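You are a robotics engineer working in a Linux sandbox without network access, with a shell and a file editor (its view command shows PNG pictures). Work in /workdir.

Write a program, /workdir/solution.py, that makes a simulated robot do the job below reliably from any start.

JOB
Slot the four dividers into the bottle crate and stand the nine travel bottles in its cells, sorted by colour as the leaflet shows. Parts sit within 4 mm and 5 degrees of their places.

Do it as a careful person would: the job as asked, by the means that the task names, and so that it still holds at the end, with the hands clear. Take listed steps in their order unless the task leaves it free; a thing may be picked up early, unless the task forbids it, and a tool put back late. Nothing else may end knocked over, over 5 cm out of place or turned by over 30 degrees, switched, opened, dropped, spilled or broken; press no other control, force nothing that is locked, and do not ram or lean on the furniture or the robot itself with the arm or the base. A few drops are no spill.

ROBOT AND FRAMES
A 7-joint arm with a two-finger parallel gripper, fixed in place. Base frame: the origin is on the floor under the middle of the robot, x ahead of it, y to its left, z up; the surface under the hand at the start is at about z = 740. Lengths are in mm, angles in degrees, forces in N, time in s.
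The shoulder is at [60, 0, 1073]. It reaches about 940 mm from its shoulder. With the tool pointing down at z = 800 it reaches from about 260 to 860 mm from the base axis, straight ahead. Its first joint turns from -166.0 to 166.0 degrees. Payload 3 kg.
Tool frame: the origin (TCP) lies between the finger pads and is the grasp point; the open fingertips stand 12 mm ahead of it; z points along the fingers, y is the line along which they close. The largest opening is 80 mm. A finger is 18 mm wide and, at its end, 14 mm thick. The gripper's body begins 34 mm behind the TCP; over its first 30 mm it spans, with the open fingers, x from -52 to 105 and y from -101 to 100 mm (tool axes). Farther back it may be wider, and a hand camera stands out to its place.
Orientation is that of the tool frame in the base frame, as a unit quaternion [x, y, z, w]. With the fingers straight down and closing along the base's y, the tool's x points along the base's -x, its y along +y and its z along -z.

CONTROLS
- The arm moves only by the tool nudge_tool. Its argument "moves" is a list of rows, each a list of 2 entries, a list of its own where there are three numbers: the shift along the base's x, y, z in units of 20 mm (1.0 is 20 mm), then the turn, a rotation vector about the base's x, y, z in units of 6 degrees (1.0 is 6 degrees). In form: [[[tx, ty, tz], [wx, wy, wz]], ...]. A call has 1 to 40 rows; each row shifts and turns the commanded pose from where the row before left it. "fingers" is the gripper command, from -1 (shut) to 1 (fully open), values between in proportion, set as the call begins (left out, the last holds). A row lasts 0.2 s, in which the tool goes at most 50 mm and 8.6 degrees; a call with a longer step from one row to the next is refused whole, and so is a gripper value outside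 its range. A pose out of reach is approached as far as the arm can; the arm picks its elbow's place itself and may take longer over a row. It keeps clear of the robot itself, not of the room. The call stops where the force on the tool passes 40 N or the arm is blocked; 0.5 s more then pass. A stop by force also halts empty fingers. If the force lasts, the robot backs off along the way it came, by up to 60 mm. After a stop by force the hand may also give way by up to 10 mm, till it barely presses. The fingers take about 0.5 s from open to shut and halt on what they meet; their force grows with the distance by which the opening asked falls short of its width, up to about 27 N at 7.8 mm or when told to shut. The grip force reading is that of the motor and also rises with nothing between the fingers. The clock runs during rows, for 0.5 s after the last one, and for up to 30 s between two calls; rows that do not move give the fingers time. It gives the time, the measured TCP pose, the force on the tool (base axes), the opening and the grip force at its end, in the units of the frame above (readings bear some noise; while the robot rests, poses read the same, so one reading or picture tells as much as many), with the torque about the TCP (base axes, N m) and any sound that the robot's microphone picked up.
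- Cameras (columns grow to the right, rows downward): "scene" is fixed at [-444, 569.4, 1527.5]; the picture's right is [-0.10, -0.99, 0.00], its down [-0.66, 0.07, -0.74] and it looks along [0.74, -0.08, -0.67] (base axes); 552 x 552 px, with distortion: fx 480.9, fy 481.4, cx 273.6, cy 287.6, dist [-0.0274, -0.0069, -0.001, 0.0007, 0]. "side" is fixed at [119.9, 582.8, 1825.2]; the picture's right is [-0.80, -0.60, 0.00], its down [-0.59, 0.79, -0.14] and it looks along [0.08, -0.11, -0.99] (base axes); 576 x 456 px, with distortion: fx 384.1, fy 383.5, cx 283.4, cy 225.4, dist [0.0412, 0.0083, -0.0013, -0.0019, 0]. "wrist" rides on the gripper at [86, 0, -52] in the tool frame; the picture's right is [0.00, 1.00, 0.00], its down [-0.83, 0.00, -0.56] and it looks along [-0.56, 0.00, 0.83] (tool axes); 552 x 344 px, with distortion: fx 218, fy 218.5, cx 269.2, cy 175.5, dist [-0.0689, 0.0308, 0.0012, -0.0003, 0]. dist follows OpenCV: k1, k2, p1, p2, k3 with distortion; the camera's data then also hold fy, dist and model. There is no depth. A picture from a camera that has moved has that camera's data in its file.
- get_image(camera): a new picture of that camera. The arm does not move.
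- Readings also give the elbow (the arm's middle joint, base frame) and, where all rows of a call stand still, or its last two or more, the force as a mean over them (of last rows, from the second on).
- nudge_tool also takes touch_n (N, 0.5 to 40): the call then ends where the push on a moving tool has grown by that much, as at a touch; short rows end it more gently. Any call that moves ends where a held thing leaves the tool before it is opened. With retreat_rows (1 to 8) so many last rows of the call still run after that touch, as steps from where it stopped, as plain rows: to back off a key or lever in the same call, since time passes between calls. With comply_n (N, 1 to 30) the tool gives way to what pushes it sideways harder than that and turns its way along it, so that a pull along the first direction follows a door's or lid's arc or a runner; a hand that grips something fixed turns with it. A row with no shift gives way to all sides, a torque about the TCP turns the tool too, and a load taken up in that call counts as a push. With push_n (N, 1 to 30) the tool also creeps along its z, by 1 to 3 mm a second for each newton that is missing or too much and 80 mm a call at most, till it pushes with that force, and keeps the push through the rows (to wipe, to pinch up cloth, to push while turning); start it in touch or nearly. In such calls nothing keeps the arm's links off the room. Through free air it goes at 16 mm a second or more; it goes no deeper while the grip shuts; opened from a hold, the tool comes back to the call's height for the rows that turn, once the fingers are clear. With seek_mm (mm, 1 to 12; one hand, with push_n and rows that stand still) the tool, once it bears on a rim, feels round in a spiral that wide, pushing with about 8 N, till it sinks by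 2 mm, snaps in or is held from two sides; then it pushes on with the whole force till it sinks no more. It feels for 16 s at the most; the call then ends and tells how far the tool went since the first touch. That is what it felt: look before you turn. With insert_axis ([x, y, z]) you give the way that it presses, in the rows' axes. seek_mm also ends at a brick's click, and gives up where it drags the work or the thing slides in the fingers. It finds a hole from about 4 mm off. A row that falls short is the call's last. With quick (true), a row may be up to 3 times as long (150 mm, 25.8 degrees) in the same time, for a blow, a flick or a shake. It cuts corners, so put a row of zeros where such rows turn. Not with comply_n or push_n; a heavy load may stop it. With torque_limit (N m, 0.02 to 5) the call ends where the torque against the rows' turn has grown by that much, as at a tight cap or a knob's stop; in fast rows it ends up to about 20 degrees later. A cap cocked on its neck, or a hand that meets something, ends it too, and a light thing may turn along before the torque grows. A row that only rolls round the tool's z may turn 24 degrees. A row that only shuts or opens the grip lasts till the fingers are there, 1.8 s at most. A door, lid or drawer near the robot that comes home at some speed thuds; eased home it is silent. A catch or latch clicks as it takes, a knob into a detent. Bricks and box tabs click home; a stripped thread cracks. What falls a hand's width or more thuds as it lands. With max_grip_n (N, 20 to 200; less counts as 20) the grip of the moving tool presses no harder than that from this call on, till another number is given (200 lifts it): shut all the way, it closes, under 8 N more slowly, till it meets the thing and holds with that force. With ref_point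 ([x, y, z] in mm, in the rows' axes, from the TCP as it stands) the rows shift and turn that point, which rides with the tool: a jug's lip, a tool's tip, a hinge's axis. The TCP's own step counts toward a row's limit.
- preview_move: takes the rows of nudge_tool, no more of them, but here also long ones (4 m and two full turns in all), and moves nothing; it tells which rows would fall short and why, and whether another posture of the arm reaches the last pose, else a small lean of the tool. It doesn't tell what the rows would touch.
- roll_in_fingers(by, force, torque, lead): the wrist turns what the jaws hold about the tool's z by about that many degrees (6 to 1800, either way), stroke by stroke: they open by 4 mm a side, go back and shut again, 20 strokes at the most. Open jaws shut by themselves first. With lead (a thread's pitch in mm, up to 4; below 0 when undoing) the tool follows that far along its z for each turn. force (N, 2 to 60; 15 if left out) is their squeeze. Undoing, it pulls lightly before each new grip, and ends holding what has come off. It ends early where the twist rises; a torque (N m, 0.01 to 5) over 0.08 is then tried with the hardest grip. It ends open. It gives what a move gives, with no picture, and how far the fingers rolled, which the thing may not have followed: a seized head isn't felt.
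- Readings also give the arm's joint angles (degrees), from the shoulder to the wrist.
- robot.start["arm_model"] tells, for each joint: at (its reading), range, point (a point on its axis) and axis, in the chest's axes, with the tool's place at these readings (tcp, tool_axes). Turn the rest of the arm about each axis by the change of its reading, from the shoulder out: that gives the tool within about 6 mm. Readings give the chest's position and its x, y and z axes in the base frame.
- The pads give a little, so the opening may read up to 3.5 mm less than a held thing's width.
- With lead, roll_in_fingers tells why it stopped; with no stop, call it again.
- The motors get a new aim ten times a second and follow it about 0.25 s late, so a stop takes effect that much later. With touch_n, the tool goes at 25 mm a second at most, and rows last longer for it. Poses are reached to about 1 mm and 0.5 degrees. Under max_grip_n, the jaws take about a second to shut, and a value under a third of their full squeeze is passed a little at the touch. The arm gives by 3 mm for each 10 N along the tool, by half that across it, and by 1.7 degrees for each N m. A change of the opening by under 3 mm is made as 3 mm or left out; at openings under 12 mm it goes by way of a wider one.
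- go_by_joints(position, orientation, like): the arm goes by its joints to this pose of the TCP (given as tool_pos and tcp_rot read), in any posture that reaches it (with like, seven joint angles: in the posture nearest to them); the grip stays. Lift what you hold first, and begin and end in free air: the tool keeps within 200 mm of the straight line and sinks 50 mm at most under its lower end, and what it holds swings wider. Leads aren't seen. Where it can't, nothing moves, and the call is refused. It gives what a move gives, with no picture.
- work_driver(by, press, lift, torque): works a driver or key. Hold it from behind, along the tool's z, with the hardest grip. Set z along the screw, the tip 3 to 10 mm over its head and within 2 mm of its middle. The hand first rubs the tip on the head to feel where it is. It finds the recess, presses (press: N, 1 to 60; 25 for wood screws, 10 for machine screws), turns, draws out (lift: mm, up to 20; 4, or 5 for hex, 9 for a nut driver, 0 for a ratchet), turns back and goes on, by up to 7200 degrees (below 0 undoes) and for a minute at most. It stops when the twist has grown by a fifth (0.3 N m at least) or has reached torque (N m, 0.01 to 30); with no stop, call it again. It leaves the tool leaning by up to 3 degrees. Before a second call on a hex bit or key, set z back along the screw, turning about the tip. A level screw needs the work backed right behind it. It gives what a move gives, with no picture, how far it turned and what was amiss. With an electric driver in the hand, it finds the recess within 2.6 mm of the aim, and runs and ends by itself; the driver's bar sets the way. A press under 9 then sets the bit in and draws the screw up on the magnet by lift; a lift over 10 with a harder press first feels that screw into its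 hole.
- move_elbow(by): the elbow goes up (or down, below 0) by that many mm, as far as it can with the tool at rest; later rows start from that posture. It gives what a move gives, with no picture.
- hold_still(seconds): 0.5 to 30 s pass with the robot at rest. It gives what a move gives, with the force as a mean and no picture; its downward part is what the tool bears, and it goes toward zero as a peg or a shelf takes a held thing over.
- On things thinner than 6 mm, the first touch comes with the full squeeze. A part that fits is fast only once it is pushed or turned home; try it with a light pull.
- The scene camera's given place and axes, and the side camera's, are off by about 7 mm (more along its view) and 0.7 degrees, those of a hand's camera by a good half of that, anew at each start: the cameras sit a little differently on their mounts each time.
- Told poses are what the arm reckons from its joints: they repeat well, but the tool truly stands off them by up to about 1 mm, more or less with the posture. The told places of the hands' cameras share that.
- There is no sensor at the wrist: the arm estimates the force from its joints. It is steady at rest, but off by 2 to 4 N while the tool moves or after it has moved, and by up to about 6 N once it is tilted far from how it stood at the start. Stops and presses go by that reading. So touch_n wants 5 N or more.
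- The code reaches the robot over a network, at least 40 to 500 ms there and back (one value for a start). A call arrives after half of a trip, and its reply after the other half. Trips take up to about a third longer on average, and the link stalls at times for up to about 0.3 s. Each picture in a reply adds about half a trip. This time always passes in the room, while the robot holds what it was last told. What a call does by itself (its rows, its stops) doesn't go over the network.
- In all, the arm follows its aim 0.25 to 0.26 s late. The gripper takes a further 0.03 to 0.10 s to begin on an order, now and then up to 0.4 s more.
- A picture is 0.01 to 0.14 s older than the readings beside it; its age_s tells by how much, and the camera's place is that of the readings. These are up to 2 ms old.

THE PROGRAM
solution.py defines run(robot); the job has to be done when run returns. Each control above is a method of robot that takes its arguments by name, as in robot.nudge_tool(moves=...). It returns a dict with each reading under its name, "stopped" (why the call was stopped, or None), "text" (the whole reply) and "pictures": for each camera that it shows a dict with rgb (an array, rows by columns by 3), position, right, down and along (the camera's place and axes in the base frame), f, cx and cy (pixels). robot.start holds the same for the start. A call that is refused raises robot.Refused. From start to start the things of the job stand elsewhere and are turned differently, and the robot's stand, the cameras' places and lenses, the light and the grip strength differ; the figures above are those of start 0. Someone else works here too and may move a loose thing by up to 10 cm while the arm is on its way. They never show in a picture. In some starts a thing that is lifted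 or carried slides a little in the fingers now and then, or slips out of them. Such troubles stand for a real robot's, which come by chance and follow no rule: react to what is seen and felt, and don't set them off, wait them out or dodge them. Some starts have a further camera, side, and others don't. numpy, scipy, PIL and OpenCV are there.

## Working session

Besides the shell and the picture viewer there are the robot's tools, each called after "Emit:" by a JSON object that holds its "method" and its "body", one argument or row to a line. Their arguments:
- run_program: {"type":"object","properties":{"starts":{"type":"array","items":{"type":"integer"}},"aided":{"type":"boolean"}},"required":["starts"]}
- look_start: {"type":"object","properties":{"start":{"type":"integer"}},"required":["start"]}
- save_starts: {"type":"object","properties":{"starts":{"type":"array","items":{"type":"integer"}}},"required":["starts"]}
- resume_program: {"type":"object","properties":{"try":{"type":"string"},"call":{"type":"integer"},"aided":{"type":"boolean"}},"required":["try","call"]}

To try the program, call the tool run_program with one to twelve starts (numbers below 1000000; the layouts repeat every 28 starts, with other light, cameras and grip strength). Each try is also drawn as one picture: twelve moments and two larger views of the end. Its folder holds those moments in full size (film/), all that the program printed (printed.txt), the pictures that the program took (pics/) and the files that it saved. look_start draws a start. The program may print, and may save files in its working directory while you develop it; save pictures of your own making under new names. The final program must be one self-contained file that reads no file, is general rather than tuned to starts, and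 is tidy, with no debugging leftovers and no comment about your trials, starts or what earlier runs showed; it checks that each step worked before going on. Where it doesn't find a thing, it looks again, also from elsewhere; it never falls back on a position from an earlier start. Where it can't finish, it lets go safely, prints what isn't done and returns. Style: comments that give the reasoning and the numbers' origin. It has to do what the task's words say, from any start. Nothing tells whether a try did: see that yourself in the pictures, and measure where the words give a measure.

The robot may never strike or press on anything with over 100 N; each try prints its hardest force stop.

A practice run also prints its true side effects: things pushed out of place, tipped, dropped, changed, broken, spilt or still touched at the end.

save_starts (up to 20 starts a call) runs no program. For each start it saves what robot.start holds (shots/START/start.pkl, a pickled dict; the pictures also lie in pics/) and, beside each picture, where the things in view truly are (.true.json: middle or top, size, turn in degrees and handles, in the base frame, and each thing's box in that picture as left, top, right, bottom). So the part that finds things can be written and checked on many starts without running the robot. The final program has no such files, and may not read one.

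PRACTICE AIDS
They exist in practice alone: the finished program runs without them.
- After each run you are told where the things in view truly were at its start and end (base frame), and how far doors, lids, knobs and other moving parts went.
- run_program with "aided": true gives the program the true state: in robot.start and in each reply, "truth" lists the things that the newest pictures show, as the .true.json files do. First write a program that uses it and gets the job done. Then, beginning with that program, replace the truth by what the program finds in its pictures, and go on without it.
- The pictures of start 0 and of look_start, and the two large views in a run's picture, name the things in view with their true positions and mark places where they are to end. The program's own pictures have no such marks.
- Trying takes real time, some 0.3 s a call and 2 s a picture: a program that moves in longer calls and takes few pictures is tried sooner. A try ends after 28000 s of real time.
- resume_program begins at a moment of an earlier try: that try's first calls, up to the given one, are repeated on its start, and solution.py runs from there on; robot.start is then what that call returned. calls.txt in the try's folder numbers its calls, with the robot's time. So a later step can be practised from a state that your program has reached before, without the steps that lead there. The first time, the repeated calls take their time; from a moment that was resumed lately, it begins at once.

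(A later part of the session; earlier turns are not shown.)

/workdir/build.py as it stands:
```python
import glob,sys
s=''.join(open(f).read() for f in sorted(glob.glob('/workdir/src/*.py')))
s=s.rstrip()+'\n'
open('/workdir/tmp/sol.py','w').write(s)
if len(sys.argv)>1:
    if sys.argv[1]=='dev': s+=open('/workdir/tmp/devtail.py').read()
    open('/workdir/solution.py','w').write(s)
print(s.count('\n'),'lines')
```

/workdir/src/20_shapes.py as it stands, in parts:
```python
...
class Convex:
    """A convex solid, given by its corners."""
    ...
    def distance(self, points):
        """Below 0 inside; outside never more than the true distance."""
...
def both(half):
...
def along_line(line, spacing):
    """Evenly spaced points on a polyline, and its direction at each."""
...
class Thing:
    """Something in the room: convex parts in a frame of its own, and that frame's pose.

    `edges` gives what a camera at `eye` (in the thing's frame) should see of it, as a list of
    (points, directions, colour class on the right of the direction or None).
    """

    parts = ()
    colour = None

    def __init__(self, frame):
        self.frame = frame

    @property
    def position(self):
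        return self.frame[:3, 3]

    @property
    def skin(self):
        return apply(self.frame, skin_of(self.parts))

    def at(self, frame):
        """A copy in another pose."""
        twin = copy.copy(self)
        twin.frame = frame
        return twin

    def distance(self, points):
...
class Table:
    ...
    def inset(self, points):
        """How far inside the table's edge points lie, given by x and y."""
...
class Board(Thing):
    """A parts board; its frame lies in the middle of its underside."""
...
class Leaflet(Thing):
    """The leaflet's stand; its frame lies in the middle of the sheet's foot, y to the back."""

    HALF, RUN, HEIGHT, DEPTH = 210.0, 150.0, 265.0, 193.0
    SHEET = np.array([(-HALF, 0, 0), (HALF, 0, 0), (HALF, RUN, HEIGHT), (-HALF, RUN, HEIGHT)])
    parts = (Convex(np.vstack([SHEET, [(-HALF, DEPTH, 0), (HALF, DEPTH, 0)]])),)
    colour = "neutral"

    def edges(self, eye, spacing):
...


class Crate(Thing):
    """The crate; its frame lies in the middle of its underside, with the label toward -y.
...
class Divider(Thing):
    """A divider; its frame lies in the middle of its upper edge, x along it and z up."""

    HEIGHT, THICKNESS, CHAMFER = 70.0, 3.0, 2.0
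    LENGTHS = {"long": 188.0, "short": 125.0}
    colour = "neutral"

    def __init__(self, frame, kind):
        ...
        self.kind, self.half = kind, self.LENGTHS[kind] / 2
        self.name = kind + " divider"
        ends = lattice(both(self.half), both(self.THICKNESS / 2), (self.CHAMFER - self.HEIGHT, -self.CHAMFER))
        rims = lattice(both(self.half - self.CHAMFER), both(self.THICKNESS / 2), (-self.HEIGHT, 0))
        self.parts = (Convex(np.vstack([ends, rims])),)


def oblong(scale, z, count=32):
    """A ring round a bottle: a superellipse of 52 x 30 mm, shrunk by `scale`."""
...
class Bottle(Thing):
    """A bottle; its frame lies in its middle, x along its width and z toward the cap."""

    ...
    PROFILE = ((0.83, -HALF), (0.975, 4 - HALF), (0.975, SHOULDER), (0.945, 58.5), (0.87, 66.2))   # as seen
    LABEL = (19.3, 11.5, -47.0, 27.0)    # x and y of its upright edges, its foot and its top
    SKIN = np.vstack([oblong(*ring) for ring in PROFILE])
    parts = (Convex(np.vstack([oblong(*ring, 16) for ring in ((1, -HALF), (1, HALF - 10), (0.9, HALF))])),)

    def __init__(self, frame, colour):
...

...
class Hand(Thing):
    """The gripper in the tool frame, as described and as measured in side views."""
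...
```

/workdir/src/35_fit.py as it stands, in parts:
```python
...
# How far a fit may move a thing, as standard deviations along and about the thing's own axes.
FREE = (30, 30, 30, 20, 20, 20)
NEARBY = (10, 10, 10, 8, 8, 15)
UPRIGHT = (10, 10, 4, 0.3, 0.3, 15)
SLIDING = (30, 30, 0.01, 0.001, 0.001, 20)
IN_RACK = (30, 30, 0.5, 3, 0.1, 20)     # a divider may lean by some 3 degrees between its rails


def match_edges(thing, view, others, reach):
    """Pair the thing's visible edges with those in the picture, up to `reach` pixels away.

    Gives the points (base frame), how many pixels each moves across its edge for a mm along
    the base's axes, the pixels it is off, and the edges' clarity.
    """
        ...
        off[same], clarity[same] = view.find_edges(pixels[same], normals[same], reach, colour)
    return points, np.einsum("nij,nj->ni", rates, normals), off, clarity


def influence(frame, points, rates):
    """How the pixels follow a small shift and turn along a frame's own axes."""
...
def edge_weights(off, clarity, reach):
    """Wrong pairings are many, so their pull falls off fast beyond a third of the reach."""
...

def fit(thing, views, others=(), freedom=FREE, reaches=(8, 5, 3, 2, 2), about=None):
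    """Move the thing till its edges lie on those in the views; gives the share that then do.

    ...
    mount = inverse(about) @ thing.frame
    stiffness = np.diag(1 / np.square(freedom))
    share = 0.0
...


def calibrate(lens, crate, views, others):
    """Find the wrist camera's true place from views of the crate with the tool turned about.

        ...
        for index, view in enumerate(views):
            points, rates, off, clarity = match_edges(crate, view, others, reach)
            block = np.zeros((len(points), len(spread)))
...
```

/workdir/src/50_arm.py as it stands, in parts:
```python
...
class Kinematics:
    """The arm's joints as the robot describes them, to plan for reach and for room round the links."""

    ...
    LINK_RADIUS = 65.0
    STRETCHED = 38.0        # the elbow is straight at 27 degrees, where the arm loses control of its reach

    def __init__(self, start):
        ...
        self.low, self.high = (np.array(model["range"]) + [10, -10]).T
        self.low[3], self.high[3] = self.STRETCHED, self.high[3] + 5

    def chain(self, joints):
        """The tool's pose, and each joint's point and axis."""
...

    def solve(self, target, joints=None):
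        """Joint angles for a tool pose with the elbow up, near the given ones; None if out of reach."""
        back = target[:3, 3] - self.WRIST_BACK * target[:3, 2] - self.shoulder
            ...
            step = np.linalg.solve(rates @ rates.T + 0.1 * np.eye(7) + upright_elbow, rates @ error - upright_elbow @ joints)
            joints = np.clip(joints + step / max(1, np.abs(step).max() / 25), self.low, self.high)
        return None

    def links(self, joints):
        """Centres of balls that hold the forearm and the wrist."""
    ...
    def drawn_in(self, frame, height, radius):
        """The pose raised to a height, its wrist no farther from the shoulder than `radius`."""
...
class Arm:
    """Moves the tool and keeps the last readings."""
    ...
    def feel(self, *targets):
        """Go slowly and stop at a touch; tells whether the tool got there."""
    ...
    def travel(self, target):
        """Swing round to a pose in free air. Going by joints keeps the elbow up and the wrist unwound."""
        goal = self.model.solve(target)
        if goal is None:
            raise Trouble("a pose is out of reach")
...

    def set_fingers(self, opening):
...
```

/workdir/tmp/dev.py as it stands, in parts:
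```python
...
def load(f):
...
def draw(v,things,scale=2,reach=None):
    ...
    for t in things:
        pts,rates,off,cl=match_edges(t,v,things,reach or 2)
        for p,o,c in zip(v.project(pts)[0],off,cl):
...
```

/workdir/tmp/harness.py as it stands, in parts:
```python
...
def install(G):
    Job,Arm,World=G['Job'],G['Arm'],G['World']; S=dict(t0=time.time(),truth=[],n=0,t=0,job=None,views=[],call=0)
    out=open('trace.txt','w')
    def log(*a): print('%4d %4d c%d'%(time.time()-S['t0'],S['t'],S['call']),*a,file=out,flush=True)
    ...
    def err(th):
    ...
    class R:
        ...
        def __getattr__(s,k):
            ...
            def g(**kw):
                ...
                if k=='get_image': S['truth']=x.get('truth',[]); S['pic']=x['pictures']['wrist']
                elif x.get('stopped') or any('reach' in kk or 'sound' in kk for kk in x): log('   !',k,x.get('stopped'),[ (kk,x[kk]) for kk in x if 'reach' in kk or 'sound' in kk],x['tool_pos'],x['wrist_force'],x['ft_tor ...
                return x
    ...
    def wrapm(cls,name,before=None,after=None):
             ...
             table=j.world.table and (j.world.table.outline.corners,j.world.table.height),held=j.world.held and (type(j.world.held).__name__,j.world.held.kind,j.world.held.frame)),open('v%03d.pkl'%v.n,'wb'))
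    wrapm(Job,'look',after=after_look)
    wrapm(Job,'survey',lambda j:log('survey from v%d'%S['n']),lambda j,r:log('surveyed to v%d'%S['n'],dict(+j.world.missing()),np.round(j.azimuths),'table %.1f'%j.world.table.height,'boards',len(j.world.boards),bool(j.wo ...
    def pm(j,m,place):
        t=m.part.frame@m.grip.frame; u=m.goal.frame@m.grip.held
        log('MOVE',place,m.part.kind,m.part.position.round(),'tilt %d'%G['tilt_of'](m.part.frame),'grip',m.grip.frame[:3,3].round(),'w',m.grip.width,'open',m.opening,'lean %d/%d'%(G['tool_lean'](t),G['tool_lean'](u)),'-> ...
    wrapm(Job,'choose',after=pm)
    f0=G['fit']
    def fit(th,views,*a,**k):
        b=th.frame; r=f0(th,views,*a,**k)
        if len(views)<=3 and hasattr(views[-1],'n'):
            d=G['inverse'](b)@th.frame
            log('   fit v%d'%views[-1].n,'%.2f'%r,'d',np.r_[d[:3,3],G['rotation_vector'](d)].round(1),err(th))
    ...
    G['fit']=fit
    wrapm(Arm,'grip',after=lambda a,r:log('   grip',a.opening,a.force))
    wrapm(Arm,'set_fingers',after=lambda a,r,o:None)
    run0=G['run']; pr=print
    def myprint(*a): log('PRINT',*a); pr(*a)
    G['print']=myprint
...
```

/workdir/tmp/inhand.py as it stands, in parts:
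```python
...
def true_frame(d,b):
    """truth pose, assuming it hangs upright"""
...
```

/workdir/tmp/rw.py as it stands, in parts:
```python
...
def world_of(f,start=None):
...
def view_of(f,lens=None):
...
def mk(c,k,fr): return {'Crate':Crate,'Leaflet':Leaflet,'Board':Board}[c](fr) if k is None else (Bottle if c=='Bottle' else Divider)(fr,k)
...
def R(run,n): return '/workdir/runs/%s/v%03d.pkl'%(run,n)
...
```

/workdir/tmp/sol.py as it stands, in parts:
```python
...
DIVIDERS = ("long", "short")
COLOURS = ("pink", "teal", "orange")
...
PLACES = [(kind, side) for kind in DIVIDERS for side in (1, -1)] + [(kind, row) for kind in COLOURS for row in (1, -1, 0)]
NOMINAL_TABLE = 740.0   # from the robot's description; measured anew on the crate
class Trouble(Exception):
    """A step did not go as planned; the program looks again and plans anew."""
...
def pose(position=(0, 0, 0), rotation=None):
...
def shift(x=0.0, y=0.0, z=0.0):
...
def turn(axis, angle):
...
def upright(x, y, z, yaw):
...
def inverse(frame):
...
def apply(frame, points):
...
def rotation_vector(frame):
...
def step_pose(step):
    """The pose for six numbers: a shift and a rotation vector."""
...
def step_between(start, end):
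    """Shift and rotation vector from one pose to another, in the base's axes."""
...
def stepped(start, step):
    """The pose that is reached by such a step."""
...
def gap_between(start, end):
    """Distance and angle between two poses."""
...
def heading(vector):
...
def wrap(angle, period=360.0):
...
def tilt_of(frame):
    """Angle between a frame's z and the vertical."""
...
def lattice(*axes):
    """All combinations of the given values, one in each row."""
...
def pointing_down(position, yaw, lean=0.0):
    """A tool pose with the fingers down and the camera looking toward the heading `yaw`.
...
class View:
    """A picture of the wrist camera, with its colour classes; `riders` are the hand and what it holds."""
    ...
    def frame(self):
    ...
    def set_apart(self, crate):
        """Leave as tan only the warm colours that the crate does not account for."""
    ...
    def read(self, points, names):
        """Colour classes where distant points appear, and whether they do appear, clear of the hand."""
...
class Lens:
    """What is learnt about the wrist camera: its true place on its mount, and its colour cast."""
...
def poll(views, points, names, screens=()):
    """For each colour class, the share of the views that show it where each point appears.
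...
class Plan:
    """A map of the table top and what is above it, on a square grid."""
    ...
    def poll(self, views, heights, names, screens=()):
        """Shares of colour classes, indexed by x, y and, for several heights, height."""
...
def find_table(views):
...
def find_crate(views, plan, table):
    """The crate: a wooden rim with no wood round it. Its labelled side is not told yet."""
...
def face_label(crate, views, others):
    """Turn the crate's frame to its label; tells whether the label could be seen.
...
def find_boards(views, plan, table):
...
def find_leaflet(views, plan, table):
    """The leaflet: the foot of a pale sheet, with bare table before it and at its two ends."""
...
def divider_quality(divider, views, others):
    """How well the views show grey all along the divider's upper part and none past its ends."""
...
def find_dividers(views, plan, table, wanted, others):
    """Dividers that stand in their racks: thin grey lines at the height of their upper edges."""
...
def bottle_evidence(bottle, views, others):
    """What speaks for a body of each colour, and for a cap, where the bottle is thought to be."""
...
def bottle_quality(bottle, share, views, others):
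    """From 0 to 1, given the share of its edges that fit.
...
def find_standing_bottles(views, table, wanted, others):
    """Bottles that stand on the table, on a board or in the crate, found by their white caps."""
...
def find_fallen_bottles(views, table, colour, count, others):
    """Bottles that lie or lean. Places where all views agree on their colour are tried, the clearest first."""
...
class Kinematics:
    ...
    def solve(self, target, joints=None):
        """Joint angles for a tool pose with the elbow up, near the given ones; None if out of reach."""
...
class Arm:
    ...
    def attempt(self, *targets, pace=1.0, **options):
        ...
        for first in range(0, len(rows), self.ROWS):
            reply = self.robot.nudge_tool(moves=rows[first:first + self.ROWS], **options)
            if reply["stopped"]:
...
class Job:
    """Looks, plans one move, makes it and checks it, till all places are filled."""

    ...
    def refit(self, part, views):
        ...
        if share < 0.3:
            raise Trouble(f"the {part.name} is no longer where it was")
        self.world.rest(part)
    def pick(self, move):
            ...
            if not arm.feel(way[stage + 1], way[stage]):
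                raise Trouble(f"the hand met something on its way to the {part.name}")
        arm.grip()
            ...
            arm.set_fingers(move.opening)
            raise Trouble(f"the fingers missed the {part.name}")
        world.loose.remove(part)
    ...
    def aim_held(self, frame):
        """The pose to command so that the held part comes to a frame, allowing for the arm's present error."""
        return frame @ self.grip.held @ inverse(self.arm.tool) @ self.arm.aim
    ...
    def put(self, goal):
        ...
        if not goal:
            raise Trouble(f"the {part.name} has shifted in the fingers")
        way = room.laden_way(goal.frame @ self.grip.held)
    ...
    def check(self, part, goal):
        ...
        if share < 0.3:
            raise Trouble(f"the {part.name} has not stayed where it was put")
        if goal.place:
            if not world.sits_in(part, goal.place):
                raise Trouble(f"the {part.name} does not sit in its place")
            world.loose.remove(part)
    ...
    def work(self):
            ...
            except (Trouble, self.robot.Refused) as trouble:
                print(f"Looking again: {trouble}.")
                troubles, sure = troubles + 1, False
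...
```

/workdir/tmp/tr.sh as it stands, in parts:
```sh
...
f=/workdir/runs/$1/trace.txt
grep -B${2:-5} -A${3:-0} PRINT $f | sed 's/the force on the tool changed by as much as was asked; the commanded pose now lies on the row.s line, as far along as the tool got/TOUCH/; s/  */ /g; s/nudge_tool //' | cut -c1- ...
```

```bash
cd /workdir/tmp && python3 - <<'EOF'
from inhand import *
ims=[]
for f in (R('010_start2',96),R('010_start0',170)):
    v=view_of(f); d=v.d; b=mk(*d['held']); t,fr=true_frame(d,b); b.frame=fr; print(t)
    ims.append(draw(v,[b],2)[:688,370:730])
    fit(b,[v],(),(3,.7,3,.5,2,3),(8,5,3,2),about=d['tool'])
    ims.append(draw(v,[b],2)[:688,370:730])
cv2.imwrite('a.png',np.hstack(ims))
EOF
grep -A22 "teal.*tilt 9" ../runs/010_start2/trace.txt | cut -c1-200 | sed 's/  */ /g' | head -24
```

```text
{'name': 'teal travel bottle', 'centre': [-40.0, -578.0, 1007.0], 'size': [52.0, 30.0, 133.0], 'yaw': 125.0, 'tilt': 1, 'foot_top_z': [940.0, 1074.0]}
{'name': 'orange travel bottle', 'centre': [580.0, 139.0, 899.0], 'size': [52.0, 30.0, 133.0], 'yaw': -119.0, 'tilt': 1, 'foot_top_z': [832.0, 966.0]}
 257 458 c277 MOVE ('teal', 0) teal [ 365. -416. 765.] tilt 91 grip [0. 0. 0.] w 30.0 open 39.0 lean 1/0 -> None [ -40. -580. 767.] tilt 89
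 260 468 c280 fit v88 0.85 d [ 1.9 0.4 -1.1 -0.1 0.1 -0.2] teal@[ 363.8 -416.3 763. ] tilt91.3 err[ 2. -1.8 -1.4] yaw-31.9 ttilt91
 263 478 c282 fit v89 0.88 d [-2.3 0.2 0.9 -0.1 -0.1 -0.8] teal@[ 364.4 -415.6 765.3] tilt91.1 err[-0.3 -1.5 -0.6] yaw2.7 ttilt91
 264 483 c284 grip 29.0 [-2.8 -0.1 -1.6]
 268 491 c288 fit v90 0.79 d [ 0.3 0.1 -1.7 0.2 0.1 -0.7] teal@[ -39.2 -580.9 1059.1] tilt90.0 err[-0.1 0.9 -1.9] yaw-39.1 ttilt90
 270 495 c291 fit v91 0.81 d [-0.3 0.5 0.1 0.1 0.1 -0.1] teal@[ -40.4 -580.1 858.1] tilt90.3 err[-0.1 1.2 -1.8] yaw-19.0 ttilt90
 275 506 c298 fit v93 0.86 d [ 1.7 -0.8 0.1 -0.2 0.8 1.4] teal@[ -39.6 -579.3 765.7] tilt90.8 err[-0.7 0.8 -1.2] yaw-60.1 ttilt91
 275 506 c298 MOVE ('teal', 0) teal [ -40. -579. 766.] tilt 90 grip [ 0. 0. 54.] w 30.0 open 48.0 lean 45/45 -> None [ -40. -580. 808.] tilt 0
 277 511 c301 fit v94 0.92 d [-1.8 -0.9 -1. -0.6 1.6 -1.8] teal@[ -38.3 -579.3 767.5] tilt92.4 err[-2.4 -0.1 -2.3] yaw9.7 ttilt91
 280 522 c303 fit v95 0.88 d [ 3.4 0.3 -0. 0.4 -0.9 0.5] teal@[ -38.3 -579.6 764.1] tilt91.6 err[ 0.9 0.1 -2.3] yaw-1.8 ttilt91
 281 527 c305 grip 28.1 [-1.6 -2.9 -1.6]
 286 536 c309 fit v96 0.75 d [12.6 0.2 3.3 0.5 2.3 -0.1] teal@[ -32.8 -590.2 1008.5] tilt2.2 err[14.1 -1. 2. ] yaw-0.1 ttilt1
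 288 539 c312 fit v97 0.72 d [0.1 0.1 0.1 0.1 0.1 0.2] teal@[ -39.7 -580.2 898.3] tilt0.0 err[14.1 -1.1 2.3] yaw0.3 ttilt3
 292 550 c319 fit v99 0.93 d [-9.9 0. -2.3 0.1 -0. -1.4] teal@[ -45.7 -571.8 805.7] tilt0.1 err[ 0.3 -1.1 -0.3] yaw-1.2 ttilt0
 295 550 c319 MOVE ('teal', 0) teal [ -46. -572. 806.] tilt 0 grip [ 0. 0. 54.] w 30.0 open 48.0 lean 0/0 -> ('teal', 0) [ 351. -252. 842.] tilt 0
 297 556 c322 fit v100 0.92 d [ 1. 0. -1.5 0.1 0. -1.4] teal@[ -45.1 -572.7 805. ] tilt0.1 err[ 1.3 -1. -1. ] yaw-2.6 ttilt0
 299 562 c324 fit v101 0.89 d [ 0.7 0.4 -2.1 0.3 0. 2.4] teal@[ -44.4 -573. 804.3] tilt0.3 err[ 2. -0.7 -1.7] yaw-0.2 ttilt0
 300 567 c326 grip 28.0 [-1.1 -0.2 0.4]
 304 575 c331 fit v102 0.78 d [-0.8 0.2 3.1 -0.6 -3. -1.8] teal@[ 351.6 -251. 1008.2] tilt2.8 err[1.8 1.2 3.1] yaw-2.5 ttilt1
 304 575 c331 fit v102 0.99 d [ 0.1 0.1 -0. 0. 0. -0. ] crate@[ 351.1 -252.1 766.9] tilt0.0 err[-0. 1.6 -0.1] yaw0.4 ttilt0
 304 575 c331 PRINT Looking again: the teal bottle has shifted in the fingers.
 304 575 c331 survey from v103
 332 614 c370 surveyed to v118 {} [-84. -62. -40. -18. 4.] table 739.9 boards 2 True []
 337 624 c375 fit v118 0.75 d [-0.5 0.1 -3. 0. 3.4 1.6] teal@[ -39.3 -578.3 1005.6] tilt3.2 err[ 0.4 -0.2 -0.4] yaw-0.3 ttilt3
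```

View /workdir/tmp/a.png

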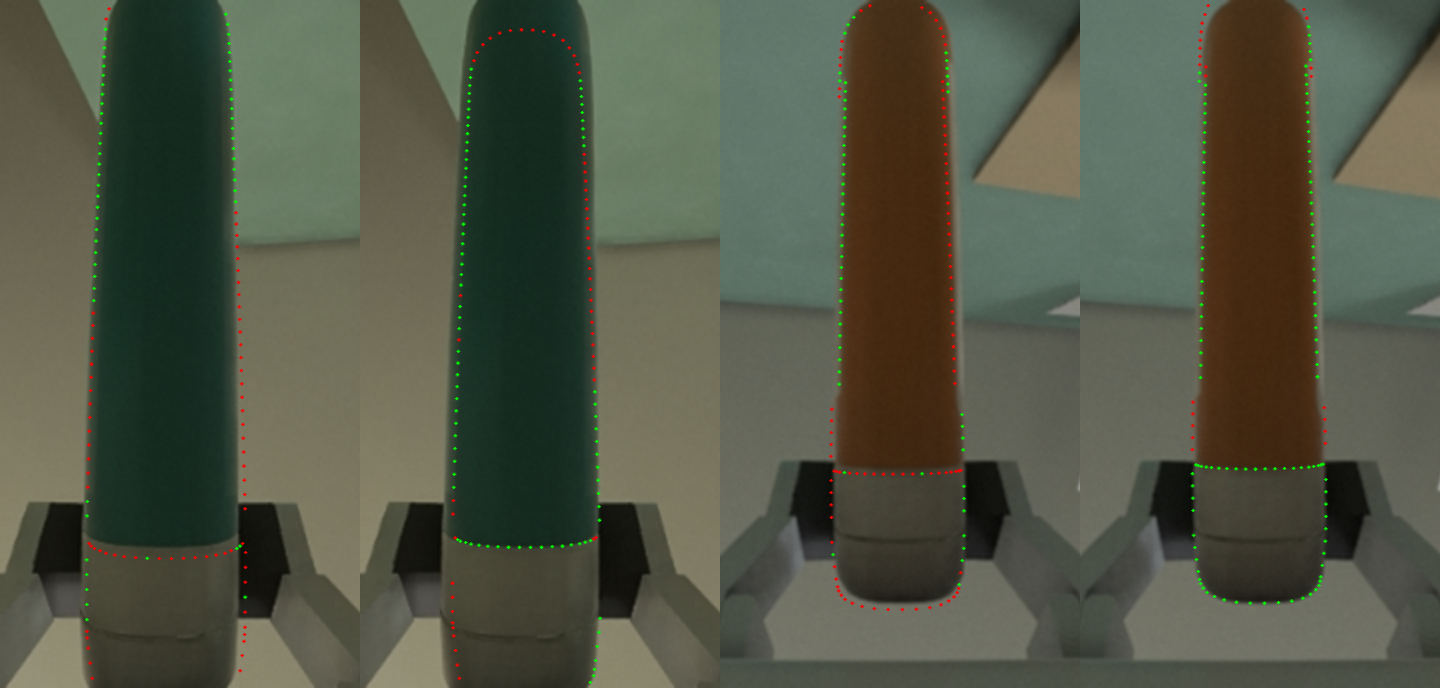

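```bash
cd /workdir && python3 - <<'EOF'
def sub(f,a,b,n=1):
    s=open(f).read(); assert s.count(a)>=1,(f,a); open(f,'w').write(s.replace(a,b) if n==0 else s.replace(a,b,n))
S='src/20_shapes.py'; F='src/35_fit.py'
sub(S,'''    colour = None

    def __init__(self, frame):''','''    colour = None
    HAZE = 0.0      # by how much glare and blur may make its outline seem to swell or shrink

    def __init__(self, frame):''')
sub(S,'''    LENGTHS = {"long": 188.0, "short": 125.0}
''','''    LENGTHS = {"long": 188.0, "short": 125.0}
    HAZE = 0.3
''')
sub(S,'''    LABEL = (19.3''','''    HAZE = 0.8
    LABEL = (19.3''')
sub(F,'''    the base's axes, the pixels it is off, and the edges' clarity.''','''    the base's axes, the pixels it is off, and the edges' clarity and colour class.''')
sub(F,'''normals), off, clarity
''','''normals), off, clarity, colours
''')
s=open(F).read(); a=s.index("    stiffness = np.diag(1 / np.square(freedom))"); b=s.index("def calibrate")
s=s[:a]+'''    # Two more unknowns take up the haze of body and cap, which would else be taken for a change in distance.
    stiffness = np.diag(1 / np.square(np.r_[freedom, 1, 1]))
    step, share = np.zeros(8), 0.0
    for reach in reaches:
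        matches = [match_edges(thing, view, others, reach) for view in views]
        points, rates, off, clarity, colours = (np.concatenate(column) for column in zip(*matches))
        if len(points) < 8:
            return 0.0
        haze = thing.HAZE * np.linalg.norm(rates, axis=1)
        rows = np.c_[influence(handle, points, rates), haze * np.isin(colours, COLOURS), haze * (colours == "neutral")]
        strayed = inverse(about) @ handle
        strayed = np.r_[strayed[:3, 3], rotation_vector(strayed), 0, 0]
        step[:6] = 0
        for _ in range(4):
            weighted = rows.T * edge_weights(off - rows @ step, clarity, reach)
            step = np.linalg.solve(weighted @ rows + stiffness, weighted @ off - stiffness @ strayed)
        handle = handle @ step_pose(step[:6])
        thing.frame = handle @ mount
        share = np.mean((np.abs(off - rows @ step) < 1.0) & (clarity > 0.1))
    return share


'''+s[b:]
s=s.replace("points, rates, off, clarity = match_edges(crate","points, rates, off, clarity, _ = match_edges(crate")
open(F,'w').write(s)
sub('tmp/dev.py',"pts,rates,off,cl=match","pts,rates,off,cl,_=match")
EOF
python3 build.py; cd tmp; python3 inhand.py
```

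```text
1792 lines
009_start12/v081.pkl teal 28 [2.02 0.43 1.   2.78 0.96 0.99 0.8  0.9 ]
010_start12/v059.pkl pink 28 [ 1.97 -0.4   1.39  2.7  -0.38  1.38  0.64  0.88]
010_start12/v078.pkl teal 28 [0.88 0.35 2.67 1.49 0.57 2.66 0.56 0.77]
010_start2/v096.pkl teal 28 [-1.31 -0.93  1.96 -2.47 -0.97  3.1   1.41  0.7 ]
pink 24 [-0.15  0.15  0.84  0.18  0.26  0.87  0.51  0.87] [0.9  1.02 0.73 0.99 1.34 0.76 0.33 0.06]
teal 22 [-0.15  0.17  0.97  0.11  0.11  1.02  0.66  0.82] [1.07 0.86 1.05 1.51 1.09 1.13 0.36 0.06]
orange 23 [ 0.33 -0.04  1.19  1.2  -0.03  1.1   0.88  0.88] [0.92 0.65 0.54 0.93 0.84 0.65 0.53 0.04]
```

```bash
cd /workdir/tmp && python3 - <<'EOF'
from rw import *
ims=[]
for run in ('010_start12','010_start0','010_start1','010_start2'):
    w,d=world_of(R(run,26)); T={}
    for n in range(20):
        for t in pickle.load(open(R(run,n),'rb'))['truth']: T[t['name'],tuple(t['centre'])]=t
    for t in T.values():
        if t['name']=='leaflet': print(run,t['size'],apply(inverse(w.leaflet.frame),t['centre']),wrap(heading(w.leaflet.frame[:3,0])-t['yaw']))
        if t['name']=='parts board':
            b=min(w.boards,key=lambda b:np.linalg.norm(b.position-t['centre'])); print('   board',t['size'],apply(inverse(b.frame),t['centre']))
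    print('   table',w.table.low,w.table.high)
    if run in ('010_start0','010_start2'):
        vs=[view_of(R(run,n),w.lens) for n in range(15)]
        v=max(vs,key=lambda v:len(match_edges(w.leaflet,v,[],2)[0])); ims.append(draw(v,[w.leaflet],1.5))
cv2.imwrite('a.png',np.hstack(ims))
EOF
```

```text
   board [256.0, 256.0, 8.0] [-0.23  2.19  4.86]
   board [256.0, 256.0, 22.0] [ 0.02 -0.94 11.86]
010_start12 [420.0, 193.0, 265.0] [ -1.68  91.88 133.86] -0.2328097033450831
   table [ 260. -400.] [940. 840.]
   board [256.0, 256.0, 8.0] [-0.08  0.86  4.66]
   board [256.0, 256.0, 22.0] [-2.3  -4.05 11.66]
010_start0 [420.0, 193.0, 265.0] [ -4.02  91.1  133.66] -0.11221560226351812
   table [-260.  -40.] [1000. 1000.]
   board [256.0, 256.0, 22.0] [-1.54  0.46 11.43]
   board [256.0, 256.0, 8.0] [ 1.26 -0.01  4.43]
010_start1 [420.0, 193.0, 265.0] [ -1.48  90.87 133.43] 0.32937136369247355
   table [-180. -140.] [1000. 1000.]
   board [256.0, 256.0, 22.0] [-0.76 -0.63 11.07]
   board [256.0, 256.0, 8.0] [0.49 0.51 4.07]
010_start2 [420.0, 193.0, 265.0] [ -0.44  91.85 133.07] -0.3710887127228375
   table [ -180. -1000.] [1000.  280.]
```

View /workdir/tmp/a.png

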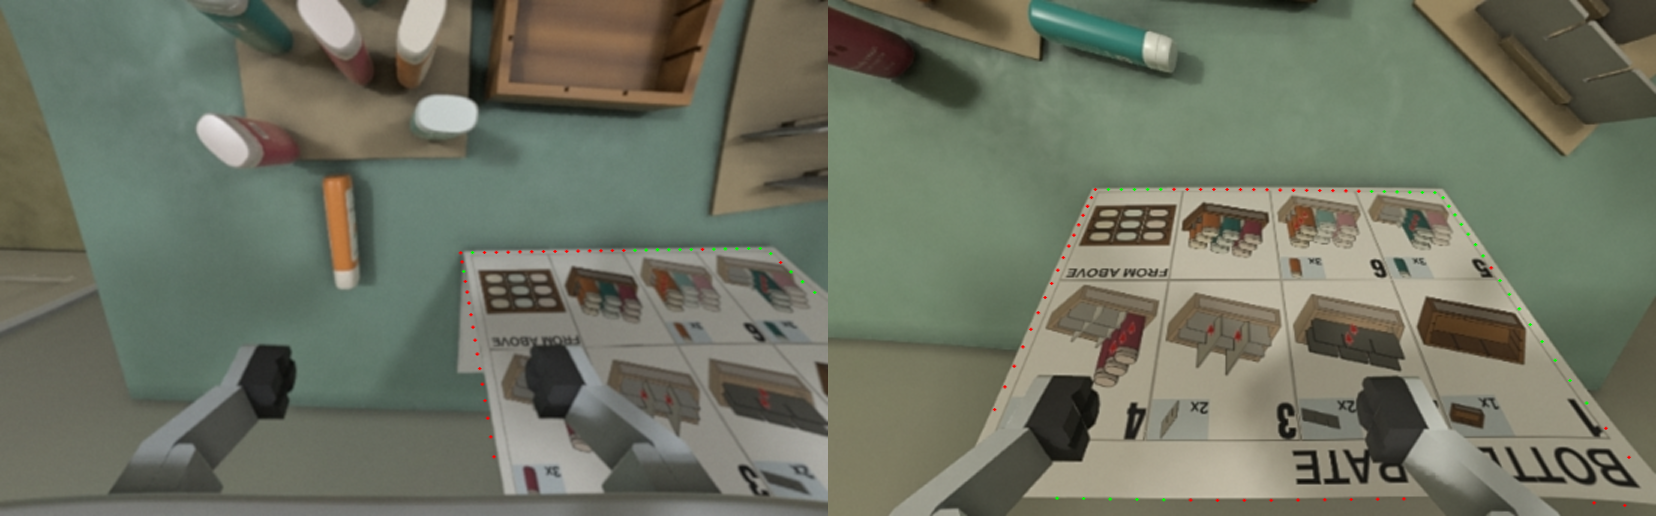

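```bash
cd /workdir && cat > tmp/ins.py <<'EOF'
import sys,re,glob
for f in sys.argv[1:]:
    out=[];cur=None
    for l in open('/workdir/runs/%s/trace.txt'%f):
        if 'MOVE' in l:
            m=re.search(r"MOVE \('(\w+)', (-?\d)\) (\w+).*lean (\S+) -> (None|\()",l)
            cur=['%s%s%s'%(m[3][0],m[2] if m[5]=='(' else '*','' if m[4] in('0/0','1/0','2/0','3/0') else '/'+m[4]),0,[]]; out.append(cur)
        elif cur and re.search(r'fit v\d+ .* crate@',l): cur[1]+=1
        elif cur and 'force on the tool changed' in l: cur[2].append(re.search(r'\[\] \[\S+ \S+ (\d+)',l)[1])
        elif cur and 'PRINT' in l: cur[2].append('!')
    print(f,' '.join('%s:%d%s'%(a,b,'('+','.join(c)+')' if c else '') for a,b,c in out))
EOF
python3 tmp/ins.py 010_start12 010_start0 010_start1 010_start2; grep -A28 "MOVE ('short', 1)" runs/010_start0/trace.txt | sed 's/the force on the tool changed by as much as was asked; the commanded pose now lies on the row.s line, as far along as the tool got/TOUCH/; s/  */ /g; s/nudge_tool //' | cut -c1-170
```

```text
010_start12 l1:5 l-1:5 s1:3 s-1:5 p1:2 p-1/15/14:2 p0/30/29:2 t1:2 t-1:2 t0/30/29:2 o1:2 o-1:2 o0/15/14:2(!,!,!,!,!,!,!)
010_start0 l1:2 l-1/9/9:5 s1:11(855,855,810) s-1:5 p1:2 p-1:2 p0:2 t1:2 t-1:2 t0:2 o1:8(937,!,937,!,937,!) o-1:2 o*:0 o*/42/45:0 o0:2
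010_start1 l1:2 l-1:5(!) l-1:5(!) l-1:12(852,854,!) l-1:5 s1:5(811) s-1:5(811) p1:2 p-1:3(!) o*:0(!) o*:0(!,!)
010_start2 l1:5 l-1:5 s1:5 s-1:7(854) p1:2 p-1:2 p0/15/14:2 t1:2 t-1:2 t*:0 t*/45/45:0 t0:1(!) t0:2 o1:2 o-1:2 o0:10(!,!,!,!)
 130 185 c102 MOVE ('short', 1) short [ 21. 651. 817.] tilt 0 grip [ 0. 0. -8.] w 3.0 open 21.0 lean 0/0 -> ('short', 1) [272. 470. 819.] tilt 0
 132 190 c105 fit v35 1.00 d [ 3.8 2.1 0. -0.4 -0. -0.2] short@[ 16.6 651.9 782.3] tilt0.4 err[ 3.6 2.6 -0.6] yaw-0.7 ttilt3
 134 199 c107 fit v36 0.79 d [-2.9 -0.5 0. -2.9 -0. 0.1] short@[ 20.1 652. 782.4] tilt2.9 err[ 0.7 0.6 -0.6] yaw-0.6 ttilt3
 136 204 c109 grip 2.7 [-0.2 -1.6 -0.2]
 140 211 c113 fit v37 0.74 d [-3.1 0.9 -0.4 -0. 1.4 -0. ] short@[ 268.5 466.9 1032.4] tilt1.3 err[-3.2 0.3 -0.7] yaw-0.1 ttilt0
 140 211 c113 fit v37 0.98 d [-0.1 0.3 -0. -0. 0. 0. ] crate@[250.6 491.6 766.3] tilt0.0 err[-0.7 0.2 -0.7] yaw-0.3 ttilt0
 146 220 c117 fit v38 0.87 d [ 0.2 -0.8 1.3 -0.1 0. -0.3] short@[272.4 469.6 861.3] tilt0.0 err[-2.1 0.1 1.3] yaw-0.6 ttilt1
 146 220 c117 fit v38 0.96 d [ 0.1 -0.1 -0. -0. 0. 0.1] crate@[250.6 491.5 766.3] tilt0.0 err[-0.7 0.1 -0.7] yaw-0.2 ttilt0
 148 222 c119 fit v39 0.94 d [ 0.6 0.5 0.6 0. -1.3 -0.2] short@[272.3 470.7 858.7] tilt1.4 err[-0.7 0.3 0.7] yaw-0.3 ttilt1
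 148 222 c119 fit v39 0.95 d [-0.1 -0. 0. -0. 0. -0. ] crate@[250.5 491.6 766.3] tilt0.0 err[-0.8 0.1 -0.7] yaw-0.3 ttilt0
 149 223 c121 fit v40 0.94 d [-0.4 0. -0.1 0. -0.2 0.1] short@[272.4 470. 858.8] tilt0.3 err[-1.1 -0.3 0.8] yaw-0.4 ttilt0
 149 223 c121 fit v40 0.99 d [-0.1 -0.2 -0. -0. 0. -0. ] crate@[250.3 491.5 766.3] tilt0.0 err[-0.9 -0.1 -0.7] yaw-0.3 ttilt0
 151 225 c123 fit v41 0.95 d [ 0.1 -0.4 0.2 -0. -0.1 0.1] short@[271.7 469.6 858.9] tilt0.3 err[-1.2 0.7 0.8] yaw-0.3 ttilt1
 151 225 c123 fit v41 0.97 d [ 0.3 0.1 -0. -0. 0. -0. ] crate@[250.6 491.4 766.3] tilt0.0 err[-0.6 -0. -0.7] yaw-0.3 ttilt0
 152 227 c124 ! stopped in row 1: TOUCH [] [273.4, 471.0, 855.0] [-0.1, -0.3, -1.3] [-0.04, -0.04, 0.08] 2.7
 154 229 c126 fit v42 0.92 d [ 0.3 0.6 0.1 0. -0.5 -0. ] short@[272. 469.9 864.7] tilt0.6 err[-0.8 0.6 0.7] yaw-0.8 ttilt0
 154 229 c126 fit v42 0.99 d [-0.3 0.1 -0. -0. 0. 0. ] crate@[250.4 491.7 766.3] tilt0.0 err[-0.9 0.1 -0.7] yaw-0.3 ttilt0
 155 230 c128 fit v43 0.96 d [ 0.1 -0.3 -0.2 0. 0. -0.1] short@[271.7 470.9 858. ] tilt0.1 err[-0.3 0.1 1. ] yaw-0.6 ttilt0
 155 230 c128 fit v43 0.95 d [ 0.1 0.1 0. -0. 0. 0. ] crate@[250.6 491.8 766.3] tilt0.0 err[-0.8 0.2 -0.7] yaw-0.2 ttilt0
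 157 232 c130 fit v44 0.95 d [-0.5 -0. 0.6 -0. -0.1 -0. ] short@[270.8 470.2 859.8] tilt0.1 err[-1.4 0.3 1.8] yaw-0.1 ttilt0
 157 232 c130 fit v44 0.95 d [-0. -0.2 -0. -0. 0. -0. ] crate@[250.4 491.6 766.3] tilt0.0 err[-0.9 -0. -0.7] yaw-0.3 ttilt0
 158 234 c132 fit v45 0.95 d [-0.1 -0.5 -0.7 0. 0. -0. ] short@[271.5 470.5 858.1] tilt0.2 err[-0.7 -0. 1.1] yaw-0.1 ttilt0
 158 234 c132 fit v45 0.95 d [ 0.2 0.1 0. -0. 0. 0. ] crate@[250.6 491.5 766.3] tilt0.0 err[-0.6 0.1 -0.7] yaw-0.2 ttilt0
 160 236 c133 ! stopped in row 1: TOUCH [] [273.4, 472.4, 855.4] [1.3, -1.1, 1.1] [-0.01, 0.08, 0.0] 2.7
 161 237 c135 fit v46 0.95 d [ 0.3 0.4 0.4 0. -0.1 0. ] short@[271.7 470.8 864.1] tilt0.3 err[-1.1 0.8 1.1] yaw-0.1 ttilt0
 161 237 c135 fit v46 0.96 d [-0.2 0.2 0. -0. 0. 0. ] crate@[250.7 491.8 766.3] tilt0.0 err[-0.8 0.3 -0.7] yaw-0.2 ttilt0
 163 239 c137 fit v47 0.95 d [-0. -0.1 0.2 -0. 0.1 0.1] short@[272.5 469.5 859.4] tilt0.4 err[-0.7 0. 2.3] yaw-0.2 ttilt1
 163 239 c137 fit v47 0.95 d [-0.1 0. 0. 0. 0. -0. ] crate@[250.6 491.9 766.3] tilt0.0 err[-0.9 0.4 -0.7] yaw-0.2 ttilt0
 165 243 c138 ! stopped in row 2: TOUCH [] [274.7, 471.2, 810.6] [1.4, -1.0, 2.2] [0.0, 0.1, -0.03] 2.7
```

```bash
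cd /workdir && python3 - <<'EOF'
def sub(f,a,b,n=1):
    s=open(f).read(); assert s.count(a)>=1,(f,a); open(f,'w').write(s.replace(a,b) if n==0 else s.replace(a,b,n))
S='src/20_shapes.py'; F='src/35_fit.py'; A='src/50_arm.py'; P='src/60_plan.py'
sub(S,"    HAZE = 0.3\n","")
sub(S,"by how much glare and blur may make","by how much glare may make")
sub(S,"HALF, RUN, HEIGHT, DEPTH = 210.0, 150.0, 265.0, 193.0","HALF, RUN, HEIGHT = 210.0, 150.0, 265.0")
sub(S,"parts = (Convex(np.vstack([SHEET, [(-HALF, DEPTH, 0), (HALF, DEPTH, 0)]])),)","parts = (Convex(np.vstack([SHEET, lattice(both(HALF + 3), (-5, 188), [0])])),)     # with its base plate")
sub(S,'''        self.name = kind + " divider"
''','''        self.name = kind + " divider"
        self.foot = lattice(both(self.half), [0], [-self.HEIGHT])
''')
sub(S,'''    SKIN = np.vstack([oblong(*ring) for ring in PROFILE])
''','''    SKIN = np.vstack([oblong(*ring) for ring in PROFILE])
    foot = lattice(both(20), [0], [-HALF])
''')
sub(F,"haze = thing.HAZE * np.linalg.norm(rates, axis=1)","haze = thing.HAZE * np.linalg.norm(rates, axis=1) + 0.3     # and 0.3 pixels of blur")
sub(F,'''FREE = (30, 30, 30, 20, 20, 20)
''','')
sub(F,"def fit(thing, views, others=(), freedom=FREE, reaches","def fit(thing, views, others, freedom, reaches")
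sub(F,'''IN_RACK = (30, 30, 0.5, 3, 0.1, 20)     # a divider may lean by some 3 degrees between its rails
''','''IN_RACK = (30, 30, 0.5, 3, 0.1, 20)     # a divider may lean by some 3 degrees between its rails
IN_PLACE = (3, 3, 4, 1.5, 1.5, 4)
# These two count in the base's and in the tool's axes. Flat pads fix a part sideways; along them it can slide and swing.
RESTING = (10, 10, 1, 0.5, 0.5, 15)
IN_PADS = {Divider: (4, 0.8, 3, 0.1, 2, 0.3), Bottle: (3, 0.7, 3, 0.5, 2, 3)}
''')
sub(A,'''    def solve(self, target, joints=None):
        """Joint angles for a tool pose with the elbow up, near the given ones; None if out of reach."""''',
'''    def solve(self, target, joints=None, slack=0.0):
        """Joint angles for a tool pose with the elbow up, near the given ones; None if out of reach.

        The joints stay well off their limits, or by `slack` degrees less.
        """''')
sub(A,"> 815:","> 820:")
sub(A,"self.low, self.high)\n        return None","self.low - slack, self.high + slack)\n        return None")
sub(A,"self.low[3], self.high[3] = self.STRETCHED, self.high[3] + 5","self.low[3], self.high[3] = self.STRETCHED, self.high[3] + 3")
sub(A,"    STRETCHED = 38.0 ","    SLACK = 5.0\n    STRETCHED = 38.0 ")
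sub(A,"goal = self.model.solve(target)\n","goal = self.model.solve(target, slack=self.model.SLACK)\n")
EOF
cat > src/60_plan.py <<'EOF'
# ---------------------------------------------------------------------------- planning a move

CARRY = 320.0        # the TCP's height over the table on the way: a held bottle then clears standing ones by 50 mm
FAR = 760.0          # how far from the shoulder the wrist can be at that height
BACK_OFF = 60.0      # the fingers come and go along their own axis for this far
STEEPEST = 52.0      # a tool that leans more brings the arm's wrist down to the table
RELEASE = 6.0        # by this much the fingers open wider than a part to let it go
DEPTH = 22.0         # a part reaches this far past the TCP: 12 mm short of the housing, and safe if it slides

# The tool's pose in a part's frame as the fingers close (`frame`) and once they hold it (`held`).
Grip = namedtuple("Grip", "cost frame held width")
# A pose for a part, and how little it is liked. `place` names it if it is one of PLACES.
Goal = namedtuple("Goal", "cost frame place")
Move = namedtuple("Move", "cost part grip opening goal")


@functools.lru_cache(maxsize=None)
def divider_grips(kind):
    """Grips on the upper edge, best where the camera just sees the near end, 79 mm from the TCP.

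    The others serve where a divider stands at the end of the arm's reach: off its middle, with
    the tool leaning along it or even a little across it.
    """
    divider, grips = Divider(np.eye(4), kind), []
    for side, along, lean, depth in itertools.product((0, 180), (0, 25, -25, 45, -45, 65, -65), (0, 10, -10, 20, -20), (DEPTH, 10)):
        x = max(0.0, divider.half - 79) + along
        spot = turn(Z, side) @ shift(x=-x, z=-depth)
        held = spot @ turn(Y, 180 + lean)
        if abs(x) < divider.half - 15 and Hand(held, 20).distance(divider.skin).min() > 5:
            cost = abs(along) / 15 + abs(lean) / 5 + (DEPTH - depth) / 4
            grips += [Grip(cost + abs(skew), spot @ turn(X, skew) @ turn(Y, 180 + lean), held, Divider.THICKNESS)
                      for skew in (0, 3, -3, 6, -6, 9, -9, 12, -12)]
    return grips


@functools.lru_cache(maxsize=None)
def bottle_grips():
    """Grips across either side, from over the cap to square on, in which the housing clears the bottle."""
    bottle, grips = Bottle(np.eye(4), None), []
    leans = (0, 15, -15, 30, -30, 45, -45, 60, -60, 75, -75, 90, -90, 110, -110, 130, -130)
    for roll, lean, depth, back in itertools.product((0, 90, 180, 270), leans, (12, DEPTH, 45, 66, 95), (0, 5)):
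        width = Bottle.WIDTH if roll % 180 else Bottle.THICKNESS
        frame = shift(z=Bottle.HALF - depth) @ turn(Z, roll) @ turn(Y, 180 + lean) @ shift(z=-back)
        # The pads should lie well on the bottle, best on its flat sides, and its weight should not twist it in them.
        lever = abs(np.sin(np.radians(lean)) * (Bottle.HALF - depth))
        cost = (depth < DEPTH) + back / 8 + lever / 50 + (roll % 180 > 0) / 4
        if Hand(frame, width + 8).distance(bottle.skin).min() > 3:
            grips.append(Grip(cost, frame, frame, width))
    return grips


def grips_for(part):
    """All grips on a part. A fallen bottle may also be taken askew: it turns square in the closing fingers."""
    if isinstance(part, Divider):
        return divider_grips(part.kind)
    twists = (0,) if part.stands else (0, 12, -12, 24, -24)
    return [grip._replace(cost=grip.cost + abs(twist) / 12, frame=turn(Z, twist) @ grip.frame)
            for twist in twists for grip in bottle_grips()]


def tool_lean(frame):
    return 180 - tilt_of(frame)


def poses_along(path):
    """Poses close together on straight lines through the given ones."""
    yield path[0]
    for start, end in zip(path, path[1:]):
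        distance, angle = gap_between(start, end)
        count = int(max(distance / 20, angle / 10)) + 1
        yield from (stepped(start, step_between(start, end) * (index + 1) / count) for index in range(count))


class Room:
    """What the hand, the arm and a held part have to keep clear of.

    A plan leaves margins that a `tight` room gives away when it is checked after a closer look.
    """

    AMPLE = 25.0

    def __init__(self, model, table, things, tight=False):
        self.model, self.table, self.things = model, table, things
        self.margin, self.slack = (0.5, model.SLACK) if tight else (2.5, 0.0)
        self.skins = [thing.skin for thing in things]
        self.boxes = np.array([(skin.min(0) - self.AMPLE, skin.max(0) + self.AMPLE) for skin in self.skins])
        self.is_ground = np.array([isinstance(thing, Board) for thing in things] + [True])

    def gaps(self, body):
        """The body's distance from each thing, up to AMPLE, and last from the table."""
        points = body.skin
        low, high = points.min(0), points.max(0)
        gaps = np.r_[np.full(len(self.things), self.AMPLE), low[2] - self.table.height]
        for index in np.flatnonzero(np.all((self.boxes[:, 0] < high) & (self.boxes[:, 1] > low), axis=1)):
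            skin, (start, end) = self.skins[index], self.boxes[index]
            own = points[np.all((points > start) & (points < end), axis=1)]
            other = skin[np.all((skin > low - self.AMPLE) & (skin < high + self.AMPLE), axis=1)]
            gaps[index] = min(self.things[index].distance(own).min(initial=self.AMPLE),
                              body.distance(other).min(initial=self.AMPLE))
        return gaps

    def clears(self, body, path, least):
        """Whether the body keeps the given distances all along a path."""
        return all(np.all(self.gaps(body.at(frame)) >= least) for frame in poses_along(path))

    def over(self, frame):
        return self.model.drawn_in(frame, self.table.height + CARRY, FAR)

    def empty_way(self, tool):
        """The way out from a grip with open fingers; the way in is the same."""
        clear = tool @ shift(z=-BACK_OFF)
        return [tool, clear, self.over(clear)]

    def laden_way(self, tool):
        """The way up with a part, straight up for more than a divider's height; the way down is the same."""
        return [tool, shift(z=90) @ tool, self.over(tool)]

    def reaches(self, way):
        """Whether the arm can come down the way with room for its links."""
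        joints = None
        for frame in reversed(way):
            joints = self.model.solve(frame, joints, self.slack)
            if joints is None:
                return False
            balls = self.model.links(joints)
            gaps = [thing.distance(balls).min() for thing in self.things] + [balls[:, 2].min() - self.table.height]
            if min(gaps) < self.model.LINK_RADIUS - self.slack:
                return False
        return True

    def admits(self, part, tool, opening, extra=0.0):
        """Whether the part can be taken from its pose, or left in it, by the tool in that pose."""
        least = np.where(self.is_ground, min(2.0, self.margin), self.margin + extra)
        hand = Hand(tool, opening)
        empty, laden = self.empty_way(tool), self.laden_way(tool)
        if np.any(self.gaps(hand) < least) or not (self.reaches(empty) and self.reaches(laden)):
            return False
        # A part may touch things where it rests; it only must not come closer to them.
        carried = [frame @ inverse(tool) @ part.frame for frame in laden]
        return (self.clears(hand, empty, least) and self.clears(hand, laden, least)
                and self.clears(part, carried, np.minimum(least, self.gaps(part) - 1.5)))

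    def can_leave(self, part, grip, goal):
        """Whether a part that is held in this way can be left at the goal."""
        tool, there = goal.frame @ grip.held, part.at(goal.frame)
        return (tool_lean(tool) < STEEPEST + self.slack and self.gaps(there).min() > -2
                and self.admits(there, tool, grip.width + RELEASE))

    def allows(self, move):
        return (self.admits(move.part, move.part.frame @ move.grip.frame, move.opening)
                and self.can_leave(move.part, move.grip, move.goal))

    def shortcut(self, part, grip, start, end):
        """A low way with a held part between two tool poses, so that it would not fall far; None if there is none."""
        for height in (45, 90):
            ends = [self.model.solve(shift(z=height) @ tool, slack=self.slack) for tool in (start, end)]
            if all(joints is not None for joints in ends):
                steps = int(np.abs(ends[1] - ends[0]).max() / 8) + 2
                way = [self.model.chain(joints)[0] for joints in np.linspace(*ends, steps)]
                if (self.clears(Hand(start, grip.width), way, 12) and self.reaches(way)
                        and self.clears(part, [frame @ inverse(grip.held) for frame in way], 12)):
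                    return way
        return None

    def free_spots(self, near, count=12):
        """Spots on the bare table with room round them, in easy reach and near a point, as (cost, x, y, azimuth)."""
        spots = lattice(*(np.arange(low, high, 20.0) for low, high in zip(self.table.low, self.table.high)))
        room = self.table.inset(spots)
        for thing, skin in zip(self.things, self.skins):
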